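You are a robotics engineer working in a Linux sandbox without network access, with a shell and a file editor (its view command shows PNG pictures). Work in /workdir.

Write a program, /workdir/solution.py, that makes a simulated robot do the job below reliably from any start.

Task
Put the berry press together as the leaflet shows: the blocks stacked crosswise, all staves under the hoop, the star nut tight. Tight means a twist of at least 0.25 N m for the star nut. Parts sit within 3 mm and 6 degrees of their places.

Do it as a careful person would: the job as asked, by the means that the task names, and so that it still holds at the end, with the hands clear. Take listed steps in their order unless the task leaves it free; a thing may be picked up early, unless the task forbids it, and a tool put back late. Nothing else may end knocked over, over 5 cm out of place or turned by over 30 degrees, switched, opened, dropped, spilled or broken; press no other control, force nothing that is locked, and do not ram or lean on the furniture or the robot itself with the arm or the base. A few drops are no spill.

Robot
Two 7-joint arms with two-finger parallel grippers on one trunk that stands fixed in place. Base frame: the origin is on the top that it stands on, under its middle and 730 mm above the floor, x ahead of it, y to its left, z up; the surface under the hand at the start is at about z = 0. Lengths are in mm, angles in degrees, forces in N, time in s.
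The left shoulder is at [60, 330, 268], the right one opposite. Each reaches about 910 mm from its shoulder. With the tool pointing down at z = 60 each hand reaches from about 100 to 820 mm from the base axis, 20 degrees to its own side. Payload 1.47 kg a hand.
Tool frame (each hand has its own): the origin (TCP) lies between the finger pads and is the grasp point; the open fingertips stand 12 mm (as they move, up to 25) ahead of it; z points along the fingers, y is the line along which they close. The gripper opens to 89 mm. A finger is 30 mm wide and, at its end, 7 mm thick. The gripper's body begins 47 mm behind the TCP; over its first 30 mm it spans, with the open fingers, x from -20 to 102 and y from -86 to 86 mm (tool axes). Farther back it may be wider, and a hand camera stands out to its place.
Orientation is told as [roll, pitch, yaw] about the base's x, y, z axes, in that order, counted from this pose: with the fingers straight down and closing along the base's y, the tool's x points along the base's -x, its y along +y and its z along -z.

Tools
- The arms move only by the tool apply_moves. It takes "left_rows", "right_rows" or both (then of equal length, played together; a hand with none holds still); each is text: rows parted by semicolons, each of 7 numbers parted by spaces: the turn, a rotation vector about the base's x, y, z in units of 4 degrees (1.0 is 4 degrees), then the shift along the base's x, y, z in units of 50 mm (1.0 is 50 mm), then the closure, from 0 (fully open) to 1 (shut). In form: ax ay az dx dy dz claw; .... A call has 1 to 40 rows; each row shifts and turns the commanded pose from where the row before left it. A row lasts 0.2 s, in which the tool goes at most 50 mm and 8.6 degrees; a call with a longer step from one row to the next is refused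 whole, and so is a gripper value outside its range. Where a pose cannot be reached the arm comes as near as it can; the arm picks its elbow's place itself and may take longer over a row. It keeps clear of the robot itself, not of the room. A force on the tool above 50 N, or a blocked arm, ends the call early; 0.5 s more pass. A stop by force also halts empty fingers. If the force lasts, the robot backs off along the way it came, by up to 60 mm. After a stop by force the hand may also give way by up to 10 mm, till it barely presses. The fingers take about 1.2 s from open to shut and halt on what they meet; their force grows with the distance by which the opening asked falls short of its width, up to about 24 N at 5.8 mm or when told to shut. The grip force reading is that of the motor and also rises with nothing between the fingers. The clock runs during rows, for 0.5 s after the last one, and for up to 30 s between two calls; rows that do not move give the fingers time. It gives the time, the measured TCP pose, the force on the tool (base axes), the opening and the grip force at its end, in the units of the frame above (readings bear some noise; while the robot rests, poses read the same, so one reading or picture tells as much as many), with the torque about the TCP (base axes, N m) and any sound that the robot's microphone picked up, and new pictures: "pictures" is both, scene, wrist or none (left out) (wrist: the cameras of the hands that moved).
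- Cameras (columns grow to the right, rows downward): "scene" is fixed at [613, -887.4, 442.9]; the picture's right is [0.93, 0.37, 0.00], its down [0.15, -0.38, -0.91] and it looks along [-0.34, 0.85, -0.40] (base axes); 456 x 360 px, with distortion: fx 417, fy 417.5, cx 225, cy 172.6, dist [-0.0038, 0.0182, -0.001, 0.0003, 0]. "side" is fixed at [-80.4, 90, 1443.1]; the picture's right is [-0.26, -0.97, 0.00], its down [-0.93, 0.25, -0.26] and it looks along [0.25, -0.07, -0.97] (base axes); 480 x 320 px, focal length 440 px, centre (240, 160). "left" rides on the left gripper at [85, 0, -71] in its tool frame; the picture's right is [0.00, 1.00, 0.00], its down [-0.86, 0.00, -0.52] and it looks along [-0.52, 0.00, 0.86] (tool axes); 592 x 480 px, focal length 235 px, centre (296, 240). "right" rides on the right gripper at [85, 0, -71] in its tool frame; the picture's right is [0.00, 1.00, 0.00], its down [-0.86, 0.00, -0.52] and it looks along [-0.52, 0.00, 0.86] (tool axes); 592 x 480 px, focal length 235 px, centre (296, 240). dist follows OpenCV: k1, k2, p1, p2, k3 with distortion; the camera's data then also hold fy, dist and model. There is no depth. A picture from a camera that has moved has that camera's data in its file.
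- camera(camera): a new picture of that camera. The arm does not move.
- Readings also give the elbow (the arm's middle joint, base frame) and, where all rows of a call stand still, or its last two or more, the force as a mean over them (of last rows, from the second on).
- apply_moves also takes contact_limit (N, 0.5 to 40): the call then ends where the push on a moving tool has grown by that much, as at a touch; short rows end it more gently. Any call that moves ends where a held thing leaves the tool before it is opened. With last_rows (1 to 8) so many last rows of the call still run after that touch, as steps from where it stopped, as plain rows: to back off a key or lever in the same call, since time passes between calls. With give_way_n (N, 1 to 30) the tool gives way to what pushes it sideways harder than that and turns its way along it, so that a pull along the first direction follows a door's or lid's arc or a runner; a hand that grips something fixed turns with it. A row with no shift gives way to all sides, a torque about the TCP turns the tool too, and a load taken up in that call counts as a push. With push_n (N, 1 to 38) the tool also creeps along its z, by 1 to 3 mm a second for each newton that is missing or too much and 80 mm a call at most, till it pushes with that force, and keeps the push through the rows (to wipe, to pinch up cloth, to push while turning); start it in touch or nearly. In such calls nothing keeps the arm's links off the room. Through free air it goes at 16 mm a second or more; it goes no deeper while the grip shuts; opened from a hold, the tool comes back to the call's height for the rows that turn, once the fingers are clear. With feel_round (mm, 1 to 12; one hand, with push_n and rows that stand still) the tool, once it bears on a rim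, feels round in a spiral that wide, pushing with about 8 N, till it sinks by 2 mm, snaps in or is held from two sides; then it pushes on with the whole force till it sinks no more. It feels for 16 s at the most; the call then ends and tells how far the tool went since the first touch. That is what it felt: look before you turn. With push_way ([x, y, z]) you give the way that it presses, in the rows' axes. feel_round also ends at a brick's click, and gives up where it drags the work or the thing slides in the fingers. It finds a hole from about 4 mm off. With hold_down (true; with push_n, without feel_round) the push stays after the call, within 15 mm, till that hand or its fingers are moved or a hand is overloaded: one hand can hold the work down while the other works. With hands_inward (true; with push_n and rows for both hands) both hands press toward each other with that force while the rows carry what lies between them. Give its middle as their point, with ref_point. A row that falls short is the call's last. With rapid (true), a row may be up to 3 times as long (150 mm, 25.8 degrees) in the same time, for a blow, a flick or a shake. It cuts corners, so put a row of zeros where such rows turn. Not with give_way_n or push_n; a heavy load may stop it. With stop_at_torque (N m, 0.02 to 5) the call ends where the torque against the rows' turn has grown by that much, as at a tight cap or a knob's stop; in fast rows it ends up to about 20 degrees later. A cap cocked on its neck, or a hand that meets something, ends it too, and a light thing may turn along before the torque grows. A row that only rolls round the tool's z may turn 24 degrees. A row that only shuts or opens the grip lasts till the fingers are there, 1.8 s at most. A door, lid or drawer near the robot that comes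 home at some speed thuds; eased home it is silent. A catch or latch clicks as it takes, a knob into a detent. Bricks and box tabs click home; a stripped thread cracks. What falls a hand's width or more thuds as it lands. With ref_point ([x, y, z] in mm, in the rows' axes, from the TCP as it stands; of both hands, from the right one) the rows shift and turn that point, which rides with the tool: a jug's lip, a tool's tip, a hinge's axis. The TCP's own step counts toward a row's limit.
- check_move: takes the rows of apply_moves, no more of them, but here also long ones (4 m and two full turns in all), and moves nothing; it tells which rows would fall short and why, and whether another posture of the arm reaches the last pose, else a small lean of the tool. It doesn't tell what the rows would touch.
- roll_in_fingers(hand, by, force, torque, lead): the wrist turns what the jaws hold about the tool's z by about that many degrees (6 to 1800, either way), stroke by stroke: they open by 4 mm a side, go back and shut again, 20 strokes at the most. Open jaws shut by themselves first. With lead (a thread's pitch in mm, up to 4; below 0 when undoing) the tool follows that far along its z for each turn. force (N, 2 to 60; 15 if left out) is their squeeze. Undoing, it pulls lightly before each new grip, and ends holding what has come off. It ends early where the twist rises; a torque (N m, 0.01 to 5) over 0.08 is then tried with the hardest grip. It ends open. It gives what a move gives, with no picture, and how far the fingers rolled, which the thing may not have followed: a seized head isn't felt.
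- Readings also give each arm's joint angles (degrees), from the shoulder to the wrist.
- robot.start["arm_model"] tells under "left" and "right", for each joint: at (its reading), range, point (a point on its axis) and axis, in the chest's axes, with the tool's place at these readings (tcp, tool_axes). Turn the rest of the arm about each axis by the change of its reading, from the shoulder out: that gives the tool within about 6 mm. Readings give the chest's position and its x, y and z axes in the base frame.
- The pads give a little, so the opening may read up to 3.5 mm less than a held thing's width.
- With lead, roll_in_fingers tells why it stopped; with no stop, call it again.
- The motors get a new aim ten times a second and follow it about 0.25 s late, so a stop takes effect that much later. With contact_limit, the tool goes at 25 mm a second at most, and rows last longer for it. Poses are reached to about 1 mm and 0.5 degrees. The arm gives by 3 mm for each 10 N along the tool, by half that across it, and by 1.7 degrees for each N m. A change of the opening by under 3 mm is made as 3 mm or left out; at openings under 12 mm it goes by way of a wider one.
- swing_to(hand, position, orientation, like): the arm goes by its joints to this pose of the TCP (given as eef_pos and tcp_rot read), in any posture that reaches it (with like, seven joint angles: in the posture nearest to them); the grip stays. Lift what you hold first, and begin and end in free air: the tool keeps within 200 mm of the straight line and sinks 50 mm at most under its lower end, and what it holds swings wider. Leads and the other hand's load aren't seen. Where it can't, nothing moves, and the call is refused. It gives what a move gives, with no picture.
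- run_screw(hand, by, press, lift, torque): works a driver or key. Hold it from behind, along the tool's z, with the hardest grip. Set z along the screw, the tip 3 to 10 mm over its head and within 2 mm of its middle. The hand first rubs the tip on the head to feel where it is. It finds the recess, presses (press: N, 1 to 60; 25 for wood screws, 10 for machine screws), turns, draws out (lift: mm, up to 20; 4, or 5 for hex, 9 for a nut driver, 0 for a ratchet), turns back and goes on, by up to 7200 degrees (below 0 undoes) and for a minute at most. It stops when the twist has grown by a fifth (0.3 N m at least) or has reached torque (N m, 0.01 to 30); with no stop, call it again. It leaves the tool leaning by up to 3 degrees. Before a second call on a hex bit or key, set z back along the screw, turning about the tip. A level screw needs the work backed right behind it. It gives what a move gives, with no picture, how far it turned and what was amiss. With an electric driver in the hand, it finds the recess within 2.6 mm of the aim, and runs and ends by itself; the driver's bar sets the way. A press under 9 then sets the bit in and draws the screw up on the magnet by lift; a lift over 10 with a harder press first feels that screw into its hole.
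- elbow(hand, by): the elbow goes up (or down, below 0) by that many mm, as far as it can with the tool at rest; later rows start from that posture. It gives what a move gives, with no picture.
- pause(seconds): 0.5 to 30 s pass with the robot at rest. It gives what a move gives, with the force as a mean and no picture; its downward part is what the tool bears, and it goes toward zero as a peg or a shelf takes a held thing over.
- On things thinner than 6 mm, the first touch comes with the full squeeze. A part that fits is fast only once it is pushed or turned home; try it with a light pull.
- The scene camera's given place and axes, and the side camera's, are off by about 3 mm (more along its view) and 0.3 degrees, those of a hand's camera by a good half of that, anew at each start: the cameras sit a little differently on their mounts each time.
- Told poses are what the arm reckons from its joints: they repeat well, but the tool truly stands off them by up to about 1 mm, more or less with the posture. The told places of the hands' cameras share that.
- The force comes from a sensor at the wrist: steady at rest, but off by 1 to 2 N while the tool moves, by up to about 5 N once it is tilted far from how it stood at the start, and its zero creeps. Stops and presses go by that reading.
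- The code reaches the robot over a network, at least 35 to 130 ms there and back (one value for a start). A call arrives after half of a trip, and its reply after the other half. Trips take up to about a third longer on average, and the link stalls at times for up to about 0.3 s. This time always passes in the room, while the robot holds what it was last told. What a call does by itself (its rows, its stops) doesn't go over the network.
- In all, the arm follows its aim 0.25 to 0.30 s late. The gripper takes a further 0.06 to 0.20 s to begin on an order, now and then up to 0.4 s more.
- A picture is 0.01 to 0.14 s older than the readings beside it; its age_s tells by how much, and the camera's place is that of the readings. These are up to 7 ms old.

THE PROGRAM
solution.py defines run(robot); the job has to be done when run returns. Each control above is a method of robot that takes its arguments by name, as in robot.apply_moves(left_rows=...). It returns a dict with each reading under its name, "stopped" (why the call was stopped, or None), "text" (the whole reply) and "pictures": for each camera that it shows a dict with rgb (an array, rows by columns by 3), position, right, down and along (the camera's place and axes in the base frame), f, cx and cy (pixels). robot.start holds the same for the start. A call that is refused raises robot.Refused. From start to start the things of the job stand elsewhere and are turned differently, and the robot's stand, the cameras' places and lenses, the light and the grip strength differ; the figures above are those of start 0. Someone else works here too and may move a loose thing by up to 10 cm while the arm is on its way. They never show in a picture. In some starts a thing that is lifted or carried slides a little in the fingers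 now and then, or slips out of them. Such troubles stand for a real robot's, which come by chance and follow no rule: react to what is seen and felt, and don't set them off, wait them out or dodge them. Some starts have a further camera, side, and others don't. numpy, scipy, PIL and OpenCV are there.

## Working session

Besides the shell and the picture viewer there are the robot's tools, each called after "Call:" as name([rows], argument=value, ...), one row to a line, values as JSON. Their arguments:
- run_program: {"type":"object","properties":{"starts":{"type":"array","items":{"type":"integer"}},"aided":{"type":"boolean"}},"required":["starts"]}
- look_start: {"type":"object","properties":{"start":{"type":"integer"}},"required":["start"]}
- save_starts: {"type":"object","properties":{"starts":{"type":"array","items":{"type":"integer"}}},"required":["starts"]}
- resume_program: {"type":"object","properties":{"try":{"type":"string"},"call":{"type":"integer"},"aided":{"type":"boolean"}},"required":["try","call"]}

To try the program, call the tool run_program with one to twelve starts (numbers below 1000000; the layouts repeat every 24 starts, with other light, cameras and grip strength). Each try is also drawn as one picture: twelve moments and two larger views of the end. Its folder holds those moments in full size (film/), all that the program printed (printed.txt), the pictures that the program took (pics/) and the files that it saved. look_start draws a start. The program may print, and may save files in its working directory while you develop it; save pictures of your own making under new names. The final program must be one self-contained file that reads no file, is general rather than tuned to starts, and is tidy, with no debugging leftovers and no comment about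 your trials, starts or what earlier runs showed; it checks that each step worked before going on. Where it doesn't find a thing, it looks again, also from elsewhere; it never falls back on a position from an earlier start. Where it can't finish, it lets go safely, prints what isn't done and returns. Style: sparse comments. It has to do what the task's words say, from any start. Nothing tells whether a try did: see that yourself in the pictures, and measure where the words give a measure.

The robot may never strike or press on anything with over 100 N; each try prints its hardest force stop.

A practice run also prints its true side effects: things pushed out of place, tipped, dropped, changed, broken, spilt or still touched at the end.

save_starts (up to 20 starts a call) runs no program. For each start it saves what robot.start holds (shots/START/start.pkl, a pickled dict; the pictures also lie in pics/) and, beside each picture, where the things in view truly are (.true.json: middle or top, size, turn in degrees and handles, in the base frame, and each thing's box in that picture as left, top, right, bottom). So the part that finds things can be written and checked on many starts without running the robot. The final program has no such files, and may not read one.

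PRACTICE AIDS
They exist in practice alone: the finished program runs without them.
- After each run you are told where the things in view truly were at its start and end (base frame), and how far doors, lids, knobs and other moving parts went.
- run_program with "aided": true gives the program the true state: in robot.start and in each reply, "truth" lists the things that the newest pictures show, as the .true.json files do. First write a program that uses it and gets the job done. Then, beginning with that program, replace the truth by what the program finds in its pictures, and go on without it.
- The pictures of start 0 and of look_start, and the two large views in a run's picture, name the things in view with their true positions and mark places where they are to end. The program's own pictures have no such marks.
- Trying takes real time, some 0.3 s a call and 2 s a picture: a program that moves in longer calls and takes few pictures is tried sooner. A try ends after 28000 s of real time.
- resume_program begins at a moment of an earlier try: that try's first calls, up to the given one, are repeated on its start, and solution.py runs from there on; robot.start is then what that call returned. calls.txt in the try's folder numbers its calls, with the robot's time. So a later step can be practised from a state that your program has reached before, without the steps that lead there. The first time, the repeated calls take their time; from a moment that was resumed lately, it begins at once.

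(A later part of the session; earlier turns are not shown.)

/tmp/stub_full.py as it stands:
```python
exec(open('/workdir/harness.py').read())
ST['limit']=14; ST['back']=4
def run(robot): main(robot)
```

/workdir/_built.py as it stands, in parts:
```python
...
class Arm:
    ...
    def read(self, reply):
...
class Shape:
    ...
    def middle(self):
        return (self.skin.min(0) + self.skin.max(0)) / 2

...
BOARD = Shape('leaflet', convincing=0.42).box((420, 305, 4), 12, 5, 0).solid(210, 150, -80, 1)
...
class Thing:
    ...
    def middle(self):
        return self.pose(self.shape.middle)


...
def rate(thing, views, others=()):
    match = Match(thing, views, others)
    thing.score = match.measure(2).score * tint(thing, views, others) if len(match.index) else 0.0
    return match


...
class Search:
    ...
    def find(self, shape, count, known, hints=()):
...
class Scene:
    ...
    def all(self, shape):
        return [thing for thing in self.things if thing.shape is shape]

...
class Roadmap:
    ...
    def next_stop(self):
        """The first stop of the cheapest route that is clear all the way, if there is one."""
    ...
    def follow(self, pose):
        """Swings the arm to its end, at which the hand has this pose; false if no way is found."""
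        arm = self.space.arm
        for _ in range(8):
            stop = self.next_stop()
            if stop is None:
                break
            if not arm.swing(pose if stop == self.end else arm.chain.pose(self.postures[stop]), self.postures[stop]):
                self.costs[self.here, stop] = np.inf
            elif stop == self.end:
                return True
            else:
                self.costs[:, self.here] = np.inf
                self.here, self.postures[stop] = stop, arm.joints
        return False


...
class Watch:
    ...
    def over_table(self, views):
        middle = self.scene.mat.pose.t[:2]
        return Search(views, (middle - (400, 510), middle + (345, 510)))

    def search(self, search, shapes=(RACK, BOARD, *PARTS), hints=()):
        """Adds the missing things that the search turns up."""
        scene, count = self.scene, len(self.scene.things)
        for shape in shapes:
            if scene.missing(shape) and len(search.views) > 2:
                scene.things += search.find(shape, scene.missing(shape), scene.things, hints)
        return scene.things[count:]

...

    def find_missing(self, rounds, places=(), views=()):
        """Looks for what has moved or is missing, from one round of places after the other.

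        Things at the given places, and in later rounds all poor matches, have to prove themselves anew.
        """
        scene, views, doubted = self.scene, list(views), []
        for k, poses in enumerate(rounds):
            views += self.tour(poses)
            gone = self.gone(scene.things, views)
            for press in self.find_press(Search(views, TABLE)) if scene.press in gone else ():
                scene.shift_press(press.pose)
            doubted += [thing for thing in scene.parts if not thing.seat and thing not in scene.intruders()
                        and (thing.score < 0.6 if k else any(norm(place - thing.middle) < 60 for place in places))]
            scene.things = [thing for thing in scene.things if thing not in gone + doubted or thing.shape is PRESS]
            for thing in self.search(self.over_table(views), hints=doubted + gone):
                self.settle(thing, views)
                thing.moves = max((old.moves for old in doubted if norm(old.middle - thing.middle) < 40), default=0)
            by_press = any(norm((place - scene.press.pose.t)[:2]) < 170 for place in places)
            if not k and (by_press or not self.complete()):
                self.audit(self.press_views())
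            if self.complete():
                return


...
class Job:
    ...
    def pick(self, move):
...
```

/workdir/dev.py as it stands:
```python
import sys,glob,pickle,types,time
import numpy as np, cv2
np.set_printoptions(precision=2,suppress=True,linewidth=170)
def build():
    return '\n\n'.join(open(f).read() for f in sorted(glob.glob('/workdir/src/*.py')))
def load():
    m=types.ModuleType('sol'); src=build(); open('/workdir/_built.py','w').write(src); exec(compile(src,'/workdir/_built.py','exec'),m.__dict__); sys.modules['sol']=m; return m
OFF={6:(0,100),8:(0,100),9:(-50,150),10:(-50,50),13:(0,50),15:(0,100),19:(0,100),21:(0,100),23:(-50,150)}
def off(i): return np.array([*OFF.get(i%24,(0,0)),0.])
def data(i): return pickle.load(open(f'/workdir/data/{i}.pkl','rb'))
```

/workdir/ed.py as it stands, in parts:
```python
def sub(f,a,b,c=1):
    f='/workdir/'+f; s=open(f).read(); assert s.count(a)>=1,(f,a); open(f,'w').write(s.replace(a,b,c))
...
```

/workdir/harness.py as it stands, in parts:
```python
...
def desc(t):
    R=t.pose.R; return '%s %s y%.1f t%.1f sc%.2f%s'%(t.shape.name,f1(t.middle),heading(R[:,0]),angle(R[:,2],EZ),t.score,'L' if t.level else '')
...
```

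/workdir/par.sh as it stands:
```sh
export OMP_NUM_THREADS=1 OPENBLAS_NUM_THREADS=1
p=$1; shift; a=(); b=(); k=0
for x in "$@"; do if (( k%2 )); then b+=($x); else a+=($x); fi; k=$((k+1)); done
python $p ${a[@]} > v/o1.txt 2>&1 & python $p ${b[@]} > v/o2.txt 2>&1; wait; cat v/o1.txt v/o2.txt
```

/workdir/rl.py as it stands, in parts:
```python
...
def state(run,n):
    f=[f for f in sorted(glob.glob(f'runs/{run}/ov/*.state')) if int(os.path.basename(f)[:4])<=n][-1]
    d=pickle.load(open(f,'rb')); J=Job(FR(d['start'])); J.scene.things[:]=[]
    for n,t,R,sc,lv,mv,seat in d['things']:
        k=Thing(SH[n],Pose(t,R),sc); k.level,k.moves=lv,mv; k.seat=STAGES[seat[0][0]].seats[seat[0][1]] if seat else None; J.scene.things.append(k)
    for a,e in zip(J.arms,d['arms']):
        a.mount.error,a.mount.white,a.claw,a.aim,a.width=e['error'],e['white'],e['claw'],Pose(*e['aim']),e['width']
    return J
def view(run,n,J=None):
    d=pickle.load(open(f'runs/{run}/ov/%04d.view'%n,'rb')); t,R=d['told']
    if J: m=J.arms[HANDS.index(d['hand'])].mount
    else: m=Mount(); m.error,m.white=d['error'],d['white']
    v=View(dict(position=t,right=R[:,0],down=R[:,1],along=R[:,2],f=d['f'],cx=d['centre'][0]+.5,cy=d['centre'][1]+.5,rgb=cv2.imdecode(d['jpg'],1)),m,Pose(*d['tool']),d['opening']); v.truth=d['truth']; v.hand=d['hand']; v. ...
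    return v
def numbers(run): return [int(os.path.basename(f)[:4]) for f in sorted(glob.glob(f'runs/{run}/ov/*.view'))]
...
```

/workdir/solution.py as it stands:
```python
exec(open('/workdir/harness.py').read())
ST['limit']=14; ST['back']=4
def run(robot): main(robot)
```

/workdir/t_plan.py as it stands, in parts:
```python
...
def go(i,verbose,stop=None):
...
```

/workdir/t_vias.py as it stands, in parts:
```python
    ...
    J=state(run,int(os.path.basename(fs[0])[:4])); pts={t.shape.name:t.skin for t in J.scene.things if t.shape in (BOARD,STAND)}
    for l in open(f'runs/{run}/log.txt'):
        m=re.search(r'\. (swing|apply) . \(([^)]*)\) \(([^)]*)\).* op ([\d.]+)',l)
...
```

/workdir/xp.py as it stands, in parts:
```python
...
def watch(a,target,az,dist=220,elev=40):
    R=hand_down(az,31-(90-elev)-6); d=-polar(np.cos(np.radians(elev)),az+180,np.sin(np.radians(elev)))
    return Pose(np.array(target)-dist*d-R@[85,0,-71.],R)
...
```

```bash
cd /workdir && timeout 570 ./par.sh t_plan.py 1 2 3 5 7 8 9 11 12 13 14 15 16 17 18 19 20 21 | sed -E 's/\[in [0-9]+ at [0-9]+\]//g' | cut -c1-330
```

```text
1 8s (fly 3) moves 23 swings 65 blocked 38  stR6 haL9 haR10 blL6 blR9 blR12 blL12 thR1 stR0 stL0 stL0 stR1 stR1 stR1 stR1 stR14* stL1 stL16* stL1 stR20* stR20 hoR11 NL4
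3 20s (fly 3) moves 27 swings 73 blocked 25  stL7 haL8 haR9 blR16 blR11* blL16* blL5 blL39* blL8 blR21* blR2 thR1 stL1 stL3 stL1[edge 98 up] stR0 stR1 stR0 stR1 stL1 stR19 stL18* stL15* stL1 hoR11 NR14* NR1
7 16s (fly 3) moves 24 swings 67 blocked 21  stL7 haL8[edge 91 up] haR11 blR7 blL10 blR9* blR1 blR13* blR1 thR1 stL1 stR0 stL1 stR1 stL1 stR1 stR3 stR1 stR20* stL1 stL18* stL1 hoR11 NL1
9 25s (fly 11) moves 26 swings 71 blocked 166  stL8 haL11 haL27* haR20 blR13 blR42*[3 legs][3 legs] blL9 blL25*[edge 25 up] blL16 blL23* blL14 thR1 stR1 stL0 stL0 stL1 stL1 stL1 stL1 stL1 stL15* stR1 stR21* stL24 hoL11 NL1
12 14s (fly 3) moves 23 swings 62 blocked 9  stL7 haL9 haR9 blR7 blR12 blL13 blL9* blR1 thR1 stR1 stL0 stR0 stR1 stL1 stL1 stR1 stR1 stL1 stL6* stL15* stL1 hoR11 NL1
14 14s (fly 3) moves 25 swings 66 blocked 25  stL7 haL9 haR10 blR6 blR12 blR11* blR1 blL33* blL10 thR0 stR0 stR1 stR0 stL1 stL1 stL0 stL1 stL17* stL1 stL15* stL1 stR10* stL1 hoR11 NL1
16 18s (fly 5) moves 28 swings 84 blocked 57  stL7 haR12 haR2* haR13 blL8 blR15 blL11* blL19* blR1 blL14* blL13 thR1 stL1 stR1 stR1 stL1 stL1 stR1 stL22* stL1 stR14* stL1 stL18* stL1 stR26* stL1 hoR11 NL1
18 18s (fly 4) moves 26 swings 78 blocked 36  stL7 haL9 haR10 blR13 blR22* blR17* blR6 blL9* blR3 blR25* blR2 thR1 stR0 stL1 stR1 stL1 stR1 stL1 stR7 stR1 stR18* stL1 stR16* stL1 hoR11 NL1
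20 12s (fly 3) moves 23 swings 62 blocked 18  stL7 haL8 haR9 blR6 blR14 blL13 blR33* blR12 thR1 stL1 stR1 stR3 stR1 stR1 stL2 stL0 stL1 stR12* stL1 stR1 hoR11 NR7* NR2
2 19s (fly 3) moves 26 swings 71 blocked 35  stL7 haL9 SHOVE(left [35. -3. -0.] gap 27.4 cost 24 tilt 44) haR14 blR4 blL13* blL15 blR18* blR2 blR21* blR2 thL3 stL1 stL2 stL1 stL0 stL1 stR0 stL1 stL18* stR0 stR16* stR1 stR48* stR1 hoR12 NR0
5 13s (fly 3) moves 23 swings 68 blocked 34  stL7 haR9 haL13[edge 97 up] blR9 blR10 blL15 blR20* blR2 thR1 stL1 stR0 stR0 stR1 stR1 stR1 stL1 stR1 stR14* stL1 stR35* stL1 hoR11 NL1
8 24s (fly 3) moves 25 swings 71 blocked 37  stL7 SHOVE(left [-35.   0.  -0.] gap 5.0 cost 33 tilt 45) haL8 haL22* haR14 blL14 blL15 blR7* blL17* blL9 blR30* blR8 thR1 stL0 stR1 stR1 stL0 stL1 stL1 stR1 stR1 stL1 stL19* stL1 hoR11 NL1
11 13s (fly 3) moves 23 swings 65 blocked 20  stL7 haR9 haL14 blL6 blR15 blL14 blR11* blR1 thR1 stL1 stR0 stR0 stL1 stL1[edge 84 up] stL1 stL1 stR0 stR37* stL1 stL18* stL1 hoR11 NL1
13 26s (fly 4) moves 25 swings 68 blocked 66  stL7 haR12 haL14 blR10 blL21* blL11 blR20* blR3 blR14* blR2 thR1 stL0 stL1 stL2 stL1 stL0 stL1 stR0 stR17* stR13 stR24* stR1 stR21 hoR11 NL1
15 15s (fly 3) moves 26 swings 66 blocked 11  stL7 haL8 haL13* haR15 blR7 blL9 blR23 blR13* blR5 thR1 stL1 stL1 stR1 stL0 stL1 stR0 stR1 stR15* stR1 stR16* stR1 stL16* stL1 hoR11 NR13* NR5
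17 17s (fly 3) moves 25 swings 72 blocked 21  stL7 haL8 haR41[edge 84 up] blR12 blL17 blR8* blL16* blR1 blR44* blR2 thL8 stR0 stL1 stL1 stL1 stL1 stL1 stR1 stR13 stL14* stL1 stR20* stL1 hoR11 NL1
19 12s (fly 3) moves 25 swings 67 blocked 20  stL7 haL22[edge 105 up] haL12* haR11 blL6 blL9 blR33 blL22*[edge 55 up] blL12 thR1 stL1 stL0 stR1 stR1 stR1 stL1 stL1 stL17* stL1 stR15* stL1 stL15* stL1 hoR11 NL1
21 22s (fly 3) moves 25 swings 70 blocked 41  stL7 haL8 haL17 blR13 blL41* blL11 blL13* blR8 blR32* blR8 thR1 stL1 stR1 stL1 stR0 stR1 stL0 stL1 stL1 stR14*[3 legs] stL1 stL25* stL1 hoR11 NL1
```

```bash
cd /workdir && cat > /tmp/t22.py <<'E'
import sys; sys.path.insert(0,'/workdir')
from t_plan import *
import t_plan
oldf=t_plan.fly
def fly2(J,m):
    print(m.thing.shape.name,m.arm.name,m.thing.middle.round(),'pick',m.pick.joints.round(),m.pick.top.t.round(),'put',m.put.joints.round())
    return oldf(J,m)
t_plan.fly=fly2
go(22,False)
E
python /tmp/t22.py 2>&1 | cut -c1-200 | sed -n 1,12p; ls runs | grep -E 'start(22|46|70|94|118)$'; python -c "
import pickle;s=pickle.load(open('shots/22/start.pkl','rb'));print(s['arm_model']['left']['range'])"
```

```text
strainer left [392. 100.  17.] pick [ 25. -19.  -3. 146.  38.  48. -93.] [392. 110. 202.] put [  43.    1.    0.  125.   38.   53. -100.]
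half plate right [267. 127.  16.] pick [ 63.  11.   0. 108.   0.  61.  44.] [293. 137. 201.] put [ 43.  -8.  -0. 131.  -0.  58. -47.]
half plate left [391. 261.  16.] pick [  7. -25.   0. 146.  -0.  59.  97.] [390. 289. 201.] put [ 60.   8.  -0. 112.   0.  60. -31.]
block left [183. -76.  21.] pick [ 80.  -6.   0. 129. -17.  60. 105.] [178. -77. 200.] put [ 51.  -5.  -0. 131.  14.  43. -49.]
block right [  78. -153.   13.] pick [ 58. -42.  -2. 158.  18.  87.  37.] [  84. -151.  197.] put [ 31. -29.  -4. 155.  36.  45.  93.]
block right [ 153. -370.   11.] pick [ -7. -30.   2. 153.  -6. 101. 171.] [ 167. -369.  196.] put [ 89.  -1.   0. 131. -53.  63. -60.]
block right [225.  95.  21.] pick [ 69.  -1.  -0. 123.   0.  57.  69.] [225.  95. 195.] put [ 40. -12.   0. 135.  -0.  57.  40.]
block left [ 91. 225.  13.] pick [ 89. -25.   3. 150.  -6. 100. 171.] [ 85. 198. 197.] put [   1.  -18.   -1.  144.   21.   94. -156.]
block left [225. 225.  21.] pick [ 43. -27.   0. 147.  -8.  89. -15.] [229. 219. 197.] put [45. 20.  1. 96. 21. 85. 41.]
thrust disc right [ 390. -245.   13.] pick [ 14. -23.  -0. 145.   0.  58.  -1.] [ 390. -245.  193.] put [ 42. -15.   0. 139.  -0.  56.  -3.]
stave left [527. 184.  50.] pick [ 17.   2.   0. 107.   0.  71.  30.] [527. 184. 271.] put [ 48.   3.  -0. 106.   0.  71.  -6.]
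stave right [498. -75.  58.] pick [ 30.   6.  -0. 103.   0.  71. -28.] [498. -75. 271.] put [ 33. -23.   0. 133.  -0.  71.  15.]
009_start22
033_start22
045_start46
047_start70
051_start94
054_start118
[[-175.0, 175.0], [-116.0, 118.0], [-175.0, 175.0], [-3.0, 181.0], [-175.0, 175.0], [-95.0, 178.0], [-175.0, 175.0]]
```

```bash
cd /workdir && cat /tmp/src_ctx13/h_pilot.py | sed -n 55,140p
```

```text
        if not self.swing(arm, pose, joints, 1):
            if not (arm.load and self.turn_over_mat(arm, joints[6])):
                self.park(arm)
            if not self.swing(arm, pose, joints, 2):
                raise Trouble(f'no clear way for the {arm.name} arm')

    def turn_over_mat(self, arm, roll):
        """Takes the load to an easy posture over the mat, and rolls the wrist there."""
        hub = raised(Pose(self.planner.scene.mat.pose((30, 190 * arm.side, 0)), DOWN), arm.carried)
        (joints,), _ = arm.chain.solve([hub.shifted(10 * EZ)])
        postures = np.r_[joints[:6], arm.joints[6]], np.r_[joints[:6], roll]
        return all(self.swing(arm, arm.chain.pose(posture), posture) for posture in postures)

    def visit(self, arm, pose):
        """Takes the empty hand to a pose in whatever posture; false if that is out of reach."""
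        self.make_way(arm)
        points = self.planner.space(arm).points
        path = [arm.aim.toward(pose, share) for share in np.linspace(0.1, 0.9, 9)]
        if all(hand_gap(points, step, FULL_OPENING) > 20 for step in path) and arm.reaches(pose):
            if not arm.move(pose, pace=40):
                raise Trouble(f'the {arm.name} hand was stopped on its way')
            if max(arm.pose.gap(pose)) < 2:
                return True
        (joints,), (reached,) = arm.chain.solve([pose])
        return reached and self.swing(arm, pose, joints, 2)

    @staticmethod
    def clearance(space, start, end, slack=0.0):
        """The room to spare when the joints turn evenly from one posture to the other; less is asked near the ends."""
        arm = space.arm
        joints = np.linspace(start, end, 4 + int(np.abs(end - start).max() / 4))
        t, R, _, _ = arm.chain.forward(joints)
        skin = np.r_[hand_corners(arm.opening).reshape(-1, 3), arm.carried[::15]] @ R.transpose(0, 2, 1) + t[:, None]
        room = space.tall.query(skin, distance_upper_bound=80)[0].min(1)
        for k in np.flatnonzero(room < 80):
            room[k] = min(room[k], hand_gap(space.tall.data, Pose(t[k], R[k]), arm.opening))
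        gaps = np.array([np.minimum(room, 30), space.link_gap(joints), skin[..., 2].min(1)])
        travel = norm(skin[:, None] - skin[[0, -1]]).max(2)
        near_ends = (gaps[:, None, [0, -1]] - 4 + travel / 12).min(2)
        return (gaps - np.minimum(near_ends, vec(28, 20, CRUISE - 15)[:, None] - slack)).min()

    def swing(self, arm, pose, joints, depth=3):
        """Goes there by the joints, with detours where needed; false if no way is found."""
        if max(arm.pose.gap(pose)) < 2:
            return True
        space = self.planner.space(arm, [arm.load], SELF_GAP - 18)
        if self.clearance(space, arm.joints, joints, 0 if depth else 15) >= 0 and arm.swing(pose, joints):
            return True
        middle = (arm.joints + joints) / 2
        poses = [arm.chain.pose(middle).shifted(by) for by in self.DETOURS]
        vias = [(min(self.clearance(space, arm.joints, via), self.clearance(space, via, joints), 0), via_pose, via)
                for via_pose, via, reached in zip(poses, *arm.chain.solve(poses, middle)) if reached]
        if not depth or not vias:
            return False
        _, via_pose, via = max(vias, key=lambda rated: rated[0])
        return self.swing(arm, via_pose, via, depth - 1) and self.swing(arm, pose, joints, depth - 1)
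```

```bash
cd /workdir && grep -l 'no clear way' runs/0[45]*/log.txt | xargs grep -c 'no clear way'; grep -h REFUSED runs/05*/log.txt | cut -c16-120 | sort | uniq -c; ls runs | tail -3; du -sh runs; df -h /workdir | tail -1
```

```text
runs/044_start42/log.txt:2
runs/044_start44/log.txt:1
runs/044_start45/log.txt:5
runs/045_start46/log.txt:3
runs/045_start47/log.txt:1
runs/045_start49/log.txt:1
runs/045_start50/log.txt:1
runs/045_start51/log.txt:2
runs/045_start53/log.txt:1
runs/047_start66/log.txt:2
runs/047_start68/log.txt:1
runs/047_start69/log.txt:1
runs/047_start70/log.txt:2
runs/047_start71/log.txt:2
runs/047_start73/log.txt:1
runs/047_start75/log.txt:2
runs/047_start77/log.txt:1
runs/050_start123/log.txt:6
runs/050_start79/log.txt:3
runs/050_start80/log.txt:1
runs/050_start81/log.txt:1
runs/050_start82/log.txt:8
runs/050_start83/log.txt:2
runs/050_start84/log.txt:1
runs/050_start85/log.txt:1
runs/050_start86/log.txt:1
runs/050_start93/log.txt:4
runs/050_start99/log.txt:2
runs/051_start90/log.txt:2
runs/051_start91/log.txt:1
runs/051_start92/log.txt:1
runs/051_start94/log.txt:2
runs/051_start97/log.txt:1
runs/052_start101/log.txt:1
runs/052_start103/log.txt:3
runs/052_start104/log.txt:1
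runs/052_start105/log.txt:2
runs/052_start106/log.txt:7
runs/052_start107/log.txt:2
runs/052_start108/log.txt:1
runs/052_start110/log.txt:1
runs/052_start111/log.txt:1
runs/054_start130/log.txt:1
runs/055_start154/log.txt:1
runs/055_start167/log.txt:1
runs/055_start178/log.txt:1
    348     REFUSED swing_to it found no way there; nothing moved
055_start167
055_start177
055_start178
40G	runs
/dev/vda        252G   42G   40G  52% /
```

```bash
cd /workdir && cat rl.py brief lg ed.py; cat src/d_vision.py | sed -n 150,293p
```

```text
from vt import *
import glob,os
def f1(v): return '('+' '.join('%.1f'%x for x in np.ravel(v))+')'
class FR:
    def __init__(s,st): s.start=st
def state(run,n):
    f=[f for f in sorted(glob.glob(f'runs/{run}/ov/*.state')) if int(os.path.basename(f)[:4])<=n][-1]
    d=pickle.load(open(f,'rb')); J=Job(FR(d['start'])); J.scene.things[:]=[]
    for n,t,R,sc,lv,mv,seat in d['things']:
        k=Thing(SH[n],Pose(t,R),sc); k.level,k.moves=lv,mv; k.seat=STAGES[seat[0][0]].seats[seat[0][1]] if seat else None; J.scene.things.append(k)
    for a,e in zip(J.arms,d['arms']):
        a.mount.error,a.mount.white,a.claw,a.aim,a.width=e['error'],e['white'],e['claw'],Pose(*e['aim']),e['width']
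    return J
def view(run,n,J=None):
    d=pickle.load(open(f'runs/{run}/ov/%04d.view'%n,'rb')); t,R=d['told']
    if J: m=J.arms[HANDS.index(d['hand'])].mount
    else: m=Mount(); m.error,m.white=d['error'],d['white']
    v=View(dict(position=t,right=R[:,0],down=R[:,1],along=R[:,2],f=d['f'],cx=d['centre'][0]+.5,cy=d['centre'][1]+.5,rgb=cv2.imdecode(d['jpg'],1)),m,Pose(*d['tool']),d['opening']); v.truth=d['truth']; v.hand=d['hand']; v.n=n
    return v
def numbers(run): return [int(os.path.basename(f)[:4]) for f in sorted(glob.glob(f'runs/{run}/ov/*.view'))]
def near(J,p,shape=None): return min([t for t in J.scene.things if shape in (None,t.shape)],key=lambda t:norm(t.middle-p))
def scene_at(run,n):
    """job with the scene as it was at view n, and the view"""
    d=pickle.load(open(f'runs/{run}/ov/%04d.view'%n,'rb')); J=state(run,max(n,int(os.path.basename(sorted(glob.glob(f'runs/{run}/ov/*.state'))[0])[:4])))
    J.scene.things[:]=[]
    for nm,t,R,lv,seat in d['things']:
        k=Thing(SH[nm],Pose(t,R)); k.level=lv; k.seat=seat or None; J.scene.things.append(k)
    v=view(run,n,J); arm=J.arms[HANDS.index(d['hand'])]; arm.pose=arm.aim=v.tool; arm.opening=d['opening']; arm.load=None
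    if d['hold']:
        nm,t,R,TR=d['hold']; arm.hold=Pose(t,R); arm.load=near(J,(v.tool@arm.hold)(SH[nm].middle),SH[nm]); arm.load.pose=v.tool@arm.hold
        arm.taken=Way(Pose(R=TR),Grasp(Pose(),0),0)
    return J,arm,v
NAME={'round strainer':STRAINER,'half pressing plate':PLATE,'press block':BLOCK,'red thrust disc':DISC,'basket stave':STAVE}
def err(t,truth):
    L=[k for k in truth if NAME.get(k['name']) is t.shape]
    if not L: return None
    k=min(L,key=lambda k:norm(np.array(k['centre'])-t.middle)); e=t.middle-k['centre']
    return e if norm(e)<30 else None
#!/bin/bash
# brief run... : troubles and odd things
for r in "$@"; do echo "== $r"; awk '
/TROUBLE|REFUSED|FIND|GONE|AUDIT|ABORT|CRASH|END|REPLAN|SOUND|NOT SEATED|PLAN failed|NUT TOP|LOOSE|SURVEY/ {print substr($0,1,190); next}
/LOWER/ { for(i=1;i<=NF;i++) if($i=="calls" && $(i+1)>3) print substr($0,1,150); next}
/ PLAN / { if ($0 ~ /ASIDE/ && $0 !~ /PLAN staves/) print substr($0,1,190); else { match($0,/ [0-9.]+s /); if (substr($0,RSTART+1,RLENGTH-3)+0>15) print substr($0,1,190)} }
/ CHECK .* seated \(/ { match($0,/seated \([0-9.]+ [0-9.]+/); split(substr($0,RSTART+8,RLENGTH-8),a," "); if (a[1]>2.0||a[2]>3) print substr($0,1,160)}
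' runs/$r/log.txt; done
#!/bin/bash
# lg run from to [all]
f=runs/$1/log.txt
if [ -n "$4" ]; then awk -v a=$2 -v b=$3 '$1>=a && $1<=b' $f | cut -c1-200; else awk -v a=${2:-0} -v b=${3:-99999} '$1>=a && $1<=b' $f | grep -v '^.\{15\}       \.' | grep -v "press moved\|CHECK [lr][ei][fg]" | cut -c1-200; fi
def sub(f,a,b,c=1):
    f='/workdir/'+f; s=open(f).read(); assert s.count(a)>=1,(f,a); open(f,'w').write(s.replace(a,b,c))
def between(f,a,b,new):
    f='/workdir/'+f; s=open(f).read(); i=s.index(a); j=s.index(b,i) if b else len(s); open(f,'w').write(s[:i]+new+s[j:])
A,B,C,D,E,F,G,H,I,J=['src/'+n+'.py' for n in 'a_base b_arm c_shapes d_vision e_search f_plan g_scene h_pilot i_watch j_job'.split()]

    def __init__(self, thing, views, others=()):
        self.thing, self.views = thing, views
        shape, pose = thing.shape, thing.pose
        points, faces = pose(shape.points), shape.faces @ pose.R.T
        self.cameras = [view.pose for view in views]
        chosen = [np.empty((0, 2), int)]
        for k, (view, camera) in enumerate(zip(views, self.cameras)):
            facing = np.einsum('nkj,nj->nk', faces, unit(camera.t - points))
            ok = view.shows(points) & np.where(shape.smooth, facing.prod(1) < 0, facing.max(1) > 0.05)
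            ok &= np.abs(np.sum(unit(camera.t - points) * (shape.tangents @ pose.R.T), 1)) < 0.96
            chosen.append(np.c_[np.full(ok.sum(), k), np.flatnonzero(ok)])
        self.view, self.index = np.concatenate(chosen).T
        eyes = np.reshape([camera.t for camera in self.cameras], (-1, 3))
        clear = ~hidden(eyes[self.view], points[self.index], around(thing, others) + [thing] * (shape is NUT))
        self.view, self.index = self.view[clear], self.index[clear]

    def measure(self, span):
        """Seeks the edges up to span pixels off; sets their offsets, weights and pull on the points."""
        shape, pose = self.thing.shape, self.thing.pose
        R = np.array([camera.R for camera in self.cameras])[self.view]
        f = vec(*(view.f for view in self.views))[self.view, None]
        self.points = pose(shape.points[self.index])
        self.local = p = np.einsum('nj,njk->nk', self.points - np.array([c.t for c in self.cameras])[self.view], R)
        t = np.einsum('nj,njk->nk', shape.tangents[self.index] @ pose.R.T, R)
        xy = p[:, :2] / p[:, 2:]
        along = unit(t[:, :2] - xy * t[:, 2:])
        across = along[:, ::-1] * (-1, 1)
        self.local_pull = np.c_[across, -np.sum(across * xy, 1)] * f / p[:, 2:]
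        self.pull = np.einsum('njk,nk->nj', R, self.local_pull)
        steps = np.arange(-int(2 * span) - 4, int(2 * span) + 5) / 2
        spots = f * xy + np.array([view.centre for view in self.views])[self.view]
        grid = spots[:, None, None] + vec(-1.5, 0, 1.5)[:, None, None] * along[:, None, None]
        grid = (grid + steps[:, None] * across[:, None, None]).astype(np.float32)
        patch = np.empty((len(p), 3, len(steps), 3), np.float32)
        for k in np.unique(self.view):
            mine = self.view == k
            strip = cv2.remap(self.views[k].image, grid[mine].reshape(mine.sum(), -1, 2), None, cv2.INTER_LINEAR)
            patch[mine] = strip.reshape(mine.sum(), 3, -1, 3)
        profile = patch.mean(1)
        slope = np.sum(((profile[:, 3:] - profile[:, :-3]) / 1.5) ** 2, 2)
        drift = np.sum(((patch[:, 2] - patch[:, 0]) / 3) ** 2, 2)[:, 2:-3]
        before, peak, after = slope[:, :-2], slope[:, 1:-1], slope[:, 2:]
        offsets = steps[2:-3] + 0.25 + 0.25 * np.clip((after - before) / (2 * peak - before - after + 1e-6), -1, 1)
        quality = peak / (peak + 4 * drift + NOISE ** 2) * ((peak >= before) & (peak > after))
        liking = quality * (peak + 1) ** 0.1 / (1 + (offsets / (0.6 * span)) ** 2)
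        best = np.arange(len(p)), liking.argmax(1)
        self.offset, self.quality = offsets[best], quality[best]
        self.weight = self.quality / (1 + (self.offset / (0.4 * span)) ** 2) ** (1 if span > 2.5 else 2)
        self.closeness = (quality / (1 + (offsets / 1.1) ** 4)).max(1)
        return self

    def jacobian(self):
        return np.c_[self.pull, np.radians(np.cross(self.points - self.thing.pose.t, self.pull))]

    @property
    def score(self):
        return self.closeness.sum() / (len(self.closeness) + 15)

    def score_across(self, axis):
        """The score of those edges that a shift across this axis would move."""
        weights = 1 - (unit(self.pull) @ axis) ** 2
        return weights @ self.closeness / (weights.sum() + 1)

    @property
    def coverage(self):
        return len(self.index) / np.sum(~self.thing.shape.smooth)


ANY = vec(20, 20, 20, 20, 20, 20)
LEVEL = vec(20, 20, 5, 0.01, 0.01, 20)
SLIDING = vec(3, 3, 0.01, 0.01, 0.01, 1)
EDGE_SPREAD = 1.0


def fit(thing, views, others=(), spread=ANY, spans=(6, 6, 4, 4, 3, 2, 2), axes=np.eye(3)):
    """Moves the thing onto its edges, as far as the spread (mm and degrees about the axes) lets it."""
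    origin, frame = thing.pose, np.kron(np.eye(2), axes)
    prior = frame @ np.diag(spread ** -2.0) @ frame.T
    for k, span in enumerate(spans):
        if k % 3 == 0:
            match = Match(thing, views, others)
        if len(match.index) < 10:
            break
        J, weight = match.measure(span).jacobian(), match.weight / EDGE_SPREAD ** 2
        moved = np.r_[thing.pose.t - origin.t, rotvec(thing.pose.R @ origin.R.T)]
        step = np.linalg.solve(J.T * weight @ J + prior + 0.02 * np.eye(6), J.T * weight @ match.offset - prior @ moved)
        thing.pose = Pose(thing.pose.t + step[:3], from_rotvec(step[3:]) @ thing.pose.R)
    return rate(thing, views, others)


def rate(thing, views, others=()):
    match = Match(thing, views, others)
    thing.score = match.measure(2).score * tint(thing, views, others) if len(match.index) else 0.0
    return match


def tint(thing, views, others):
    """How well the thing's inside has its colour in the pictures."""
    if thing.shape.colour is None:
        return 1.0
    points, eyes, places, colours = thing.pose(thing.shape.core[::7]), [], [], []
    for view in views:
        shown = points[view.shows(points)]
        eyes.append(np.broadcast_to(view.pose.t, shown.shape))
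        places.append(shown)
        colours.append(view.colours(shown) / view.mount.white)
    open_to_view = ~hidden(np.concatenate(eyes), np.concatenate(places), around(thing, others))
    return min(1.0, thing.shape.colour(*np.concatenate(colours)[open_to_view].T))


def calibrate(things, views, others, spreads):
    """Fits the things and the cameras' mounts together."""
    mounts = list({id(view.mount): view.mount for view in views}.values())
    owner = np.array([mounts.index(view.mount) for view in views])
    prior = np.concatenate([Mount.SPREAD] * len(mounts) + spreads) ** -2.0
    for span in (5, 4, 3, 3, 2, 2, 2):
        H, g = np.diag(prior), np.zeros(len(prior))
        g[:6 * len(mounts)] = -prior[:6 * len(mounts)] * np.concatenate([m.error for m in mounts])
        for k, thing in enumerate(things, len(mounts)):
            match = Match(thing, views, others)
            if not len(match.index):
                continue
            J = np.zeros((len(match.index), len(prior)))
            J[:, 6 * k:6 * k + 6] = match.measure(span).jacobian()
            camera = -np.c_[match.local_pull, np.radians(np.cross(match.local, match.local_pull))]
            for m in range(len(mounts)):
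                J[:, 6 * m:6 * m + 6] = camera * (owner[match.view] == m)[:, None]
            H += J.T * match.weight @ J
            g += J.T * match.weight @ match.offset
        steps = np.linalg.solve(H, g).reshape(-1, 6)
        for mount, step in zip(mounts, steps):
            mount.error += step
        for thing, step in zip(things, steps[len(mounts):]):
            thing.pose = Pose(thing.pose.t + step[:3], from_rotvec(step[3:]) @ thing.pose.R)


def balance(views, mat):
    """Takes the grey mat as each camera's white."""
    points = mat.pose(vec(*itertools.product(range(-140, 141, 20), range(-400, 401, 20), [MAT])))
    for mount in {view.mount for view in views}:
        colours = np.vstack([view.colours(points[view.shows(points)]) for view in views if view.mount is mount]) + 1
        shares = colours / colours.mean(1, keepdims=True)
        mount.white = np.median(shares[np.ptp(shares, axis=1) < 0.35], 0)
```

```bash
cd /workdir && cat > t_board2.py <<'E'
from rl import *
import sys,re
for run in sys.argv[1:]:
    log=open(f'runs/{run}/log.txt').read().split('\n')
    finds=[int(l[:4]) for l in log if ' FIND ' in l]; ends=[int(l[:4]) for l in log if ' SURVEY ' in l or ' AUDIT ' in l]
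    ns=numbers(run)
    if not glob.glob(f'runs/{run}/ov/*.state'): continue
    n0=int(os.path.basename(sorted(glob.glob(f'runs/{run}/ov/*.state'))[0])[:4])
    for a in [a for a in finds if a>n0][:4]:
        b=min([e for e in ends if e>a],default=None)
        if not b: continue
        J=state(run,a); sc=J.scene; board=sc.all(BOARD)[0]
        views=[view(run,n,J) for n in ns if a<n<=b]
        if len(views)<3: continue
        others=J.watch.others(board); t0=time.time()
        probe=Thing(BOARD,board.pose); m=fit(probe,views,others,NUDGED,(3,2,2))
        R=J.watch.over_table(views).find(BOARD,1,others)
        print(run,a,len(views),'old %.2f cov %.1f'%(probe.score,m.coverage),[('%.2f'%r.score,(r.middle-board.middle).round()) for r in R],'%.1fs'%(time.time()-t0),flush=True)
E
timeout 570 ./par.sh t_board2.py $(ls runs | grep -E '^05[45]_')
```

```text
054_start113 119 18 old 0.85 cov 2.0 [('0.86', array([ 1.,  0., -1.]))] 5.2s
054_start117 265 18 old 0.87 cov 2.2 [('0.88', array([ 1., -0.,  1.]))] 5.5s
054_start119 168 23 old 0.87 cov 2.8 [('0.87', array([ 1.,  0., -0.]))] 8.4s
054_start119 611 18 old 0.84 cov 2.2 [('0.84', array([1., 0., 0.]))] 5.0s
054_start127 238 18 old 0.86 cov 2.0 [('0.86', array([ 0., -0.,  0.]))] 4.8s
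054_start130 120 18 old 0.80 cov 2.3 [('0.79', array([ 0., -0.,  1.]))] 5.1s
054_start130 231 18 old 0.86 cov 2.3 [('0.86', array([1., 0., 0.]))] 4.8s
054_start130 300 24 old 0.87 cov 1.5 [('0.87', array([ 1.,  1., -0.]))] 5.1s
054_start130 410 21 old 0.84 cov 1.9 [('0.84', array([ 1.,  0., -1.]))] 5.6s
055_start114 135 18 old 0.86 cov 2.0 [('0.86', array([ 1., -0., -0.]))] 4.9s
055_start114 226 18 old 0.84 cov 1.9 [('0.84', array([-0.,  0., -1.]))] 4.4s
055_start114 451 18 old 0.82 cov 2.0 [('0.83', array([ 0., -0., -1.]))] 4.7s
055_start154 155 23 old 0.30 cov 2.8 [('0.83', array([-5., 85., -1.]))] 6.9s
055_start154 767 23 old 0.29 cov 3.1 [('0.84', array([-6., 85.,  0.]))] 6.0s
055_start154 1071 23 old 0.29 cov 3.1 [('0.82', array([-6., 85., -0.]))] 5.8s
055_start154 1268 29 old 0.31 cov 2.2 [('0.79', array([-6., 84.,  0.]))] 6.8s
055_start160 245 18 old 0.86 cov 2.0 [('0.87', array([ 1.,  0., -1.]))] 4.5s
055_start163 158 18 old 0.87 cov 1.9 [('0.87', array([ 1.,  1., -1.]))] 4.6s
055_start177 443 23 old 0.85 cov 3.0 [('0.85', array([0., 0., 0.]))] 7.1s
054_start115 144 29 old 0.89 cov 1.8 [('0.89', array([-1., -0., -0.]))] 7.5s
054_start115 619 18 old 0.90 cov 2.0 [('0.91', array([ 0.,  0., -0.]))] 4.8s
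054_start115 687 24 old 0.87 cov 1.2 [('0.87', array([-1., -0.,  1.]))] 5.6s
054_start118 108 18 old 0.81 cov 1.8 [('0.81', array([ 1., -0., -0.]))] 5.3s
054_start118 232 29 old 0.89 cov 1.7 [('0.89', array([ 0., -0.,  0.]))] 8.2s
054_start118 450 24 old 0.86 cov 1.2 [('0.86', array([-0., -0.,  0.]))] 5.0s
054_start126 212 24 old 0.85 cov 1.1 [('0.85', array([ 1.,  0., -1.]))] 4.6s
054_start126 756 23 old 0.90 cov 2.7 [('0.90', array([-0., -0., -0.]))] 5.0s
054_start126 954 24 old 0.85 cov 1.2 [('0.85', array([ 1., -0., -1.]))] 4.6s
054_start129 151 18 old 0.78 cov 2.5 [('0.79', array([ 1., -1.,  0.]))] 4.7s
054_start129 242 24 old 0.80 cov 2.0 [('0.81', array([ 1., -1.,  1.]))] 5.2s
054_start129 329 16 old 0.71 cov 1.3 [('0.66', array([ 0., -0., -2.]))] 3.2s
054_start129 391 18 old 0.81 cov 2.5 [('0.81', array([ 1., -0.,  0.]))] 4.9s
055_start153 111 18 old 0.80 cov 2.6 [('0.81', array([ 0., -0.,  0.]))] 5.3s
055_start159 191 18 old 0.85 cov 2.2 [('0.86', array([ 0., -0.,  0.]))] 5.4s
055_start159 584 23 old 0.87 cov 2.7 [('0.87', array([ 1., -0.,  0.]))] 6.8s
055_start167 137 18 old 0.86 cov 2.2 [('0.86', array([ 1.,  0., -0.]))] 5.3s
055_start167 395 18 old 0.85 cov 2.2 [('0.85', array([ 0., -0., -0.]))] 5.3s
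055_start178 159 18 old 0.83 cov 2.3 [('0.84', array([ 0., -0.,  0.]))] 4.5s
055_start178 228 24 old 0.88 cov 1.5 [('0.88', array([ 0., -1., -0.]))] 5.0s
055_start178 316 16 old 0.81 cov 1.3 [('0.81', array([-0., -0.,  1.]))] 3.1s
```

```bash
cd /workdir && python - <<'E'
from ed import *
sub(I,'''    def find_missing(self, rounds''','''    def follow_leaflet(self, views):
        for board in self.scene.all(BOARD):
            rate(board, views, self.others(board))
            for rival in self.over_table(views).find(BOARD, 1, self.others(board)) if board.score < 0.5 else ():
                if rival.score > board.score + 0.2:
                    board.pose = rival.pose

    def find_missing(self, rounds''')
sub(I,'''            gone = self.gone(scene.things, views)
''','''            self.follow_leaflet(views)
            gone = self.gone(scene.things, views)
''')
sub(H,"for _ in range(8):\n            stop = self.next_stop()","for _ in range(16):\n            stop = self.next_stop()")
E
cat > /tmp/t154.py <<'E'
import sys; sys.path.insert(0,'/workdir')
from rl import *
run='055_start154'
J=state(run,1268); sc=J.scene; ns=numbers(run)
views=[view(run,n,J) for n in ns if 1071<n<=1128]
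print(desc(sc.all(BOARD)[0])); J.watch.follow_leaflet(views); print(desc(sc.all(BOARD)[0]))
print([desc(t) for t in J.watch.search(J.watch.over_table(views))])
E
python /tmp/t154.py
cp /tmp/stub_full.py solution.py; python -c "
exec(open('/workdir/dev.py').read()); S=load(); print(len(build().split('\n')))"; cd /tmp && mkdir -p hx && cd hx && python -c "exec(open('/workdir/solution.py').read()); print('ok')"
```

```text
leaflet     [624.   19.4 135.8] yaw  -93.8 tilt  60.3 sc 0.69
leaflet     [618.8 103.7 136.2] yaw  -89.3 tilt  60.1 sc 0.25
['stave       [ 510.5 -144.5    4.9] yaw  119.9 tilt  90.1 sc 0.74']
2448
ok
```

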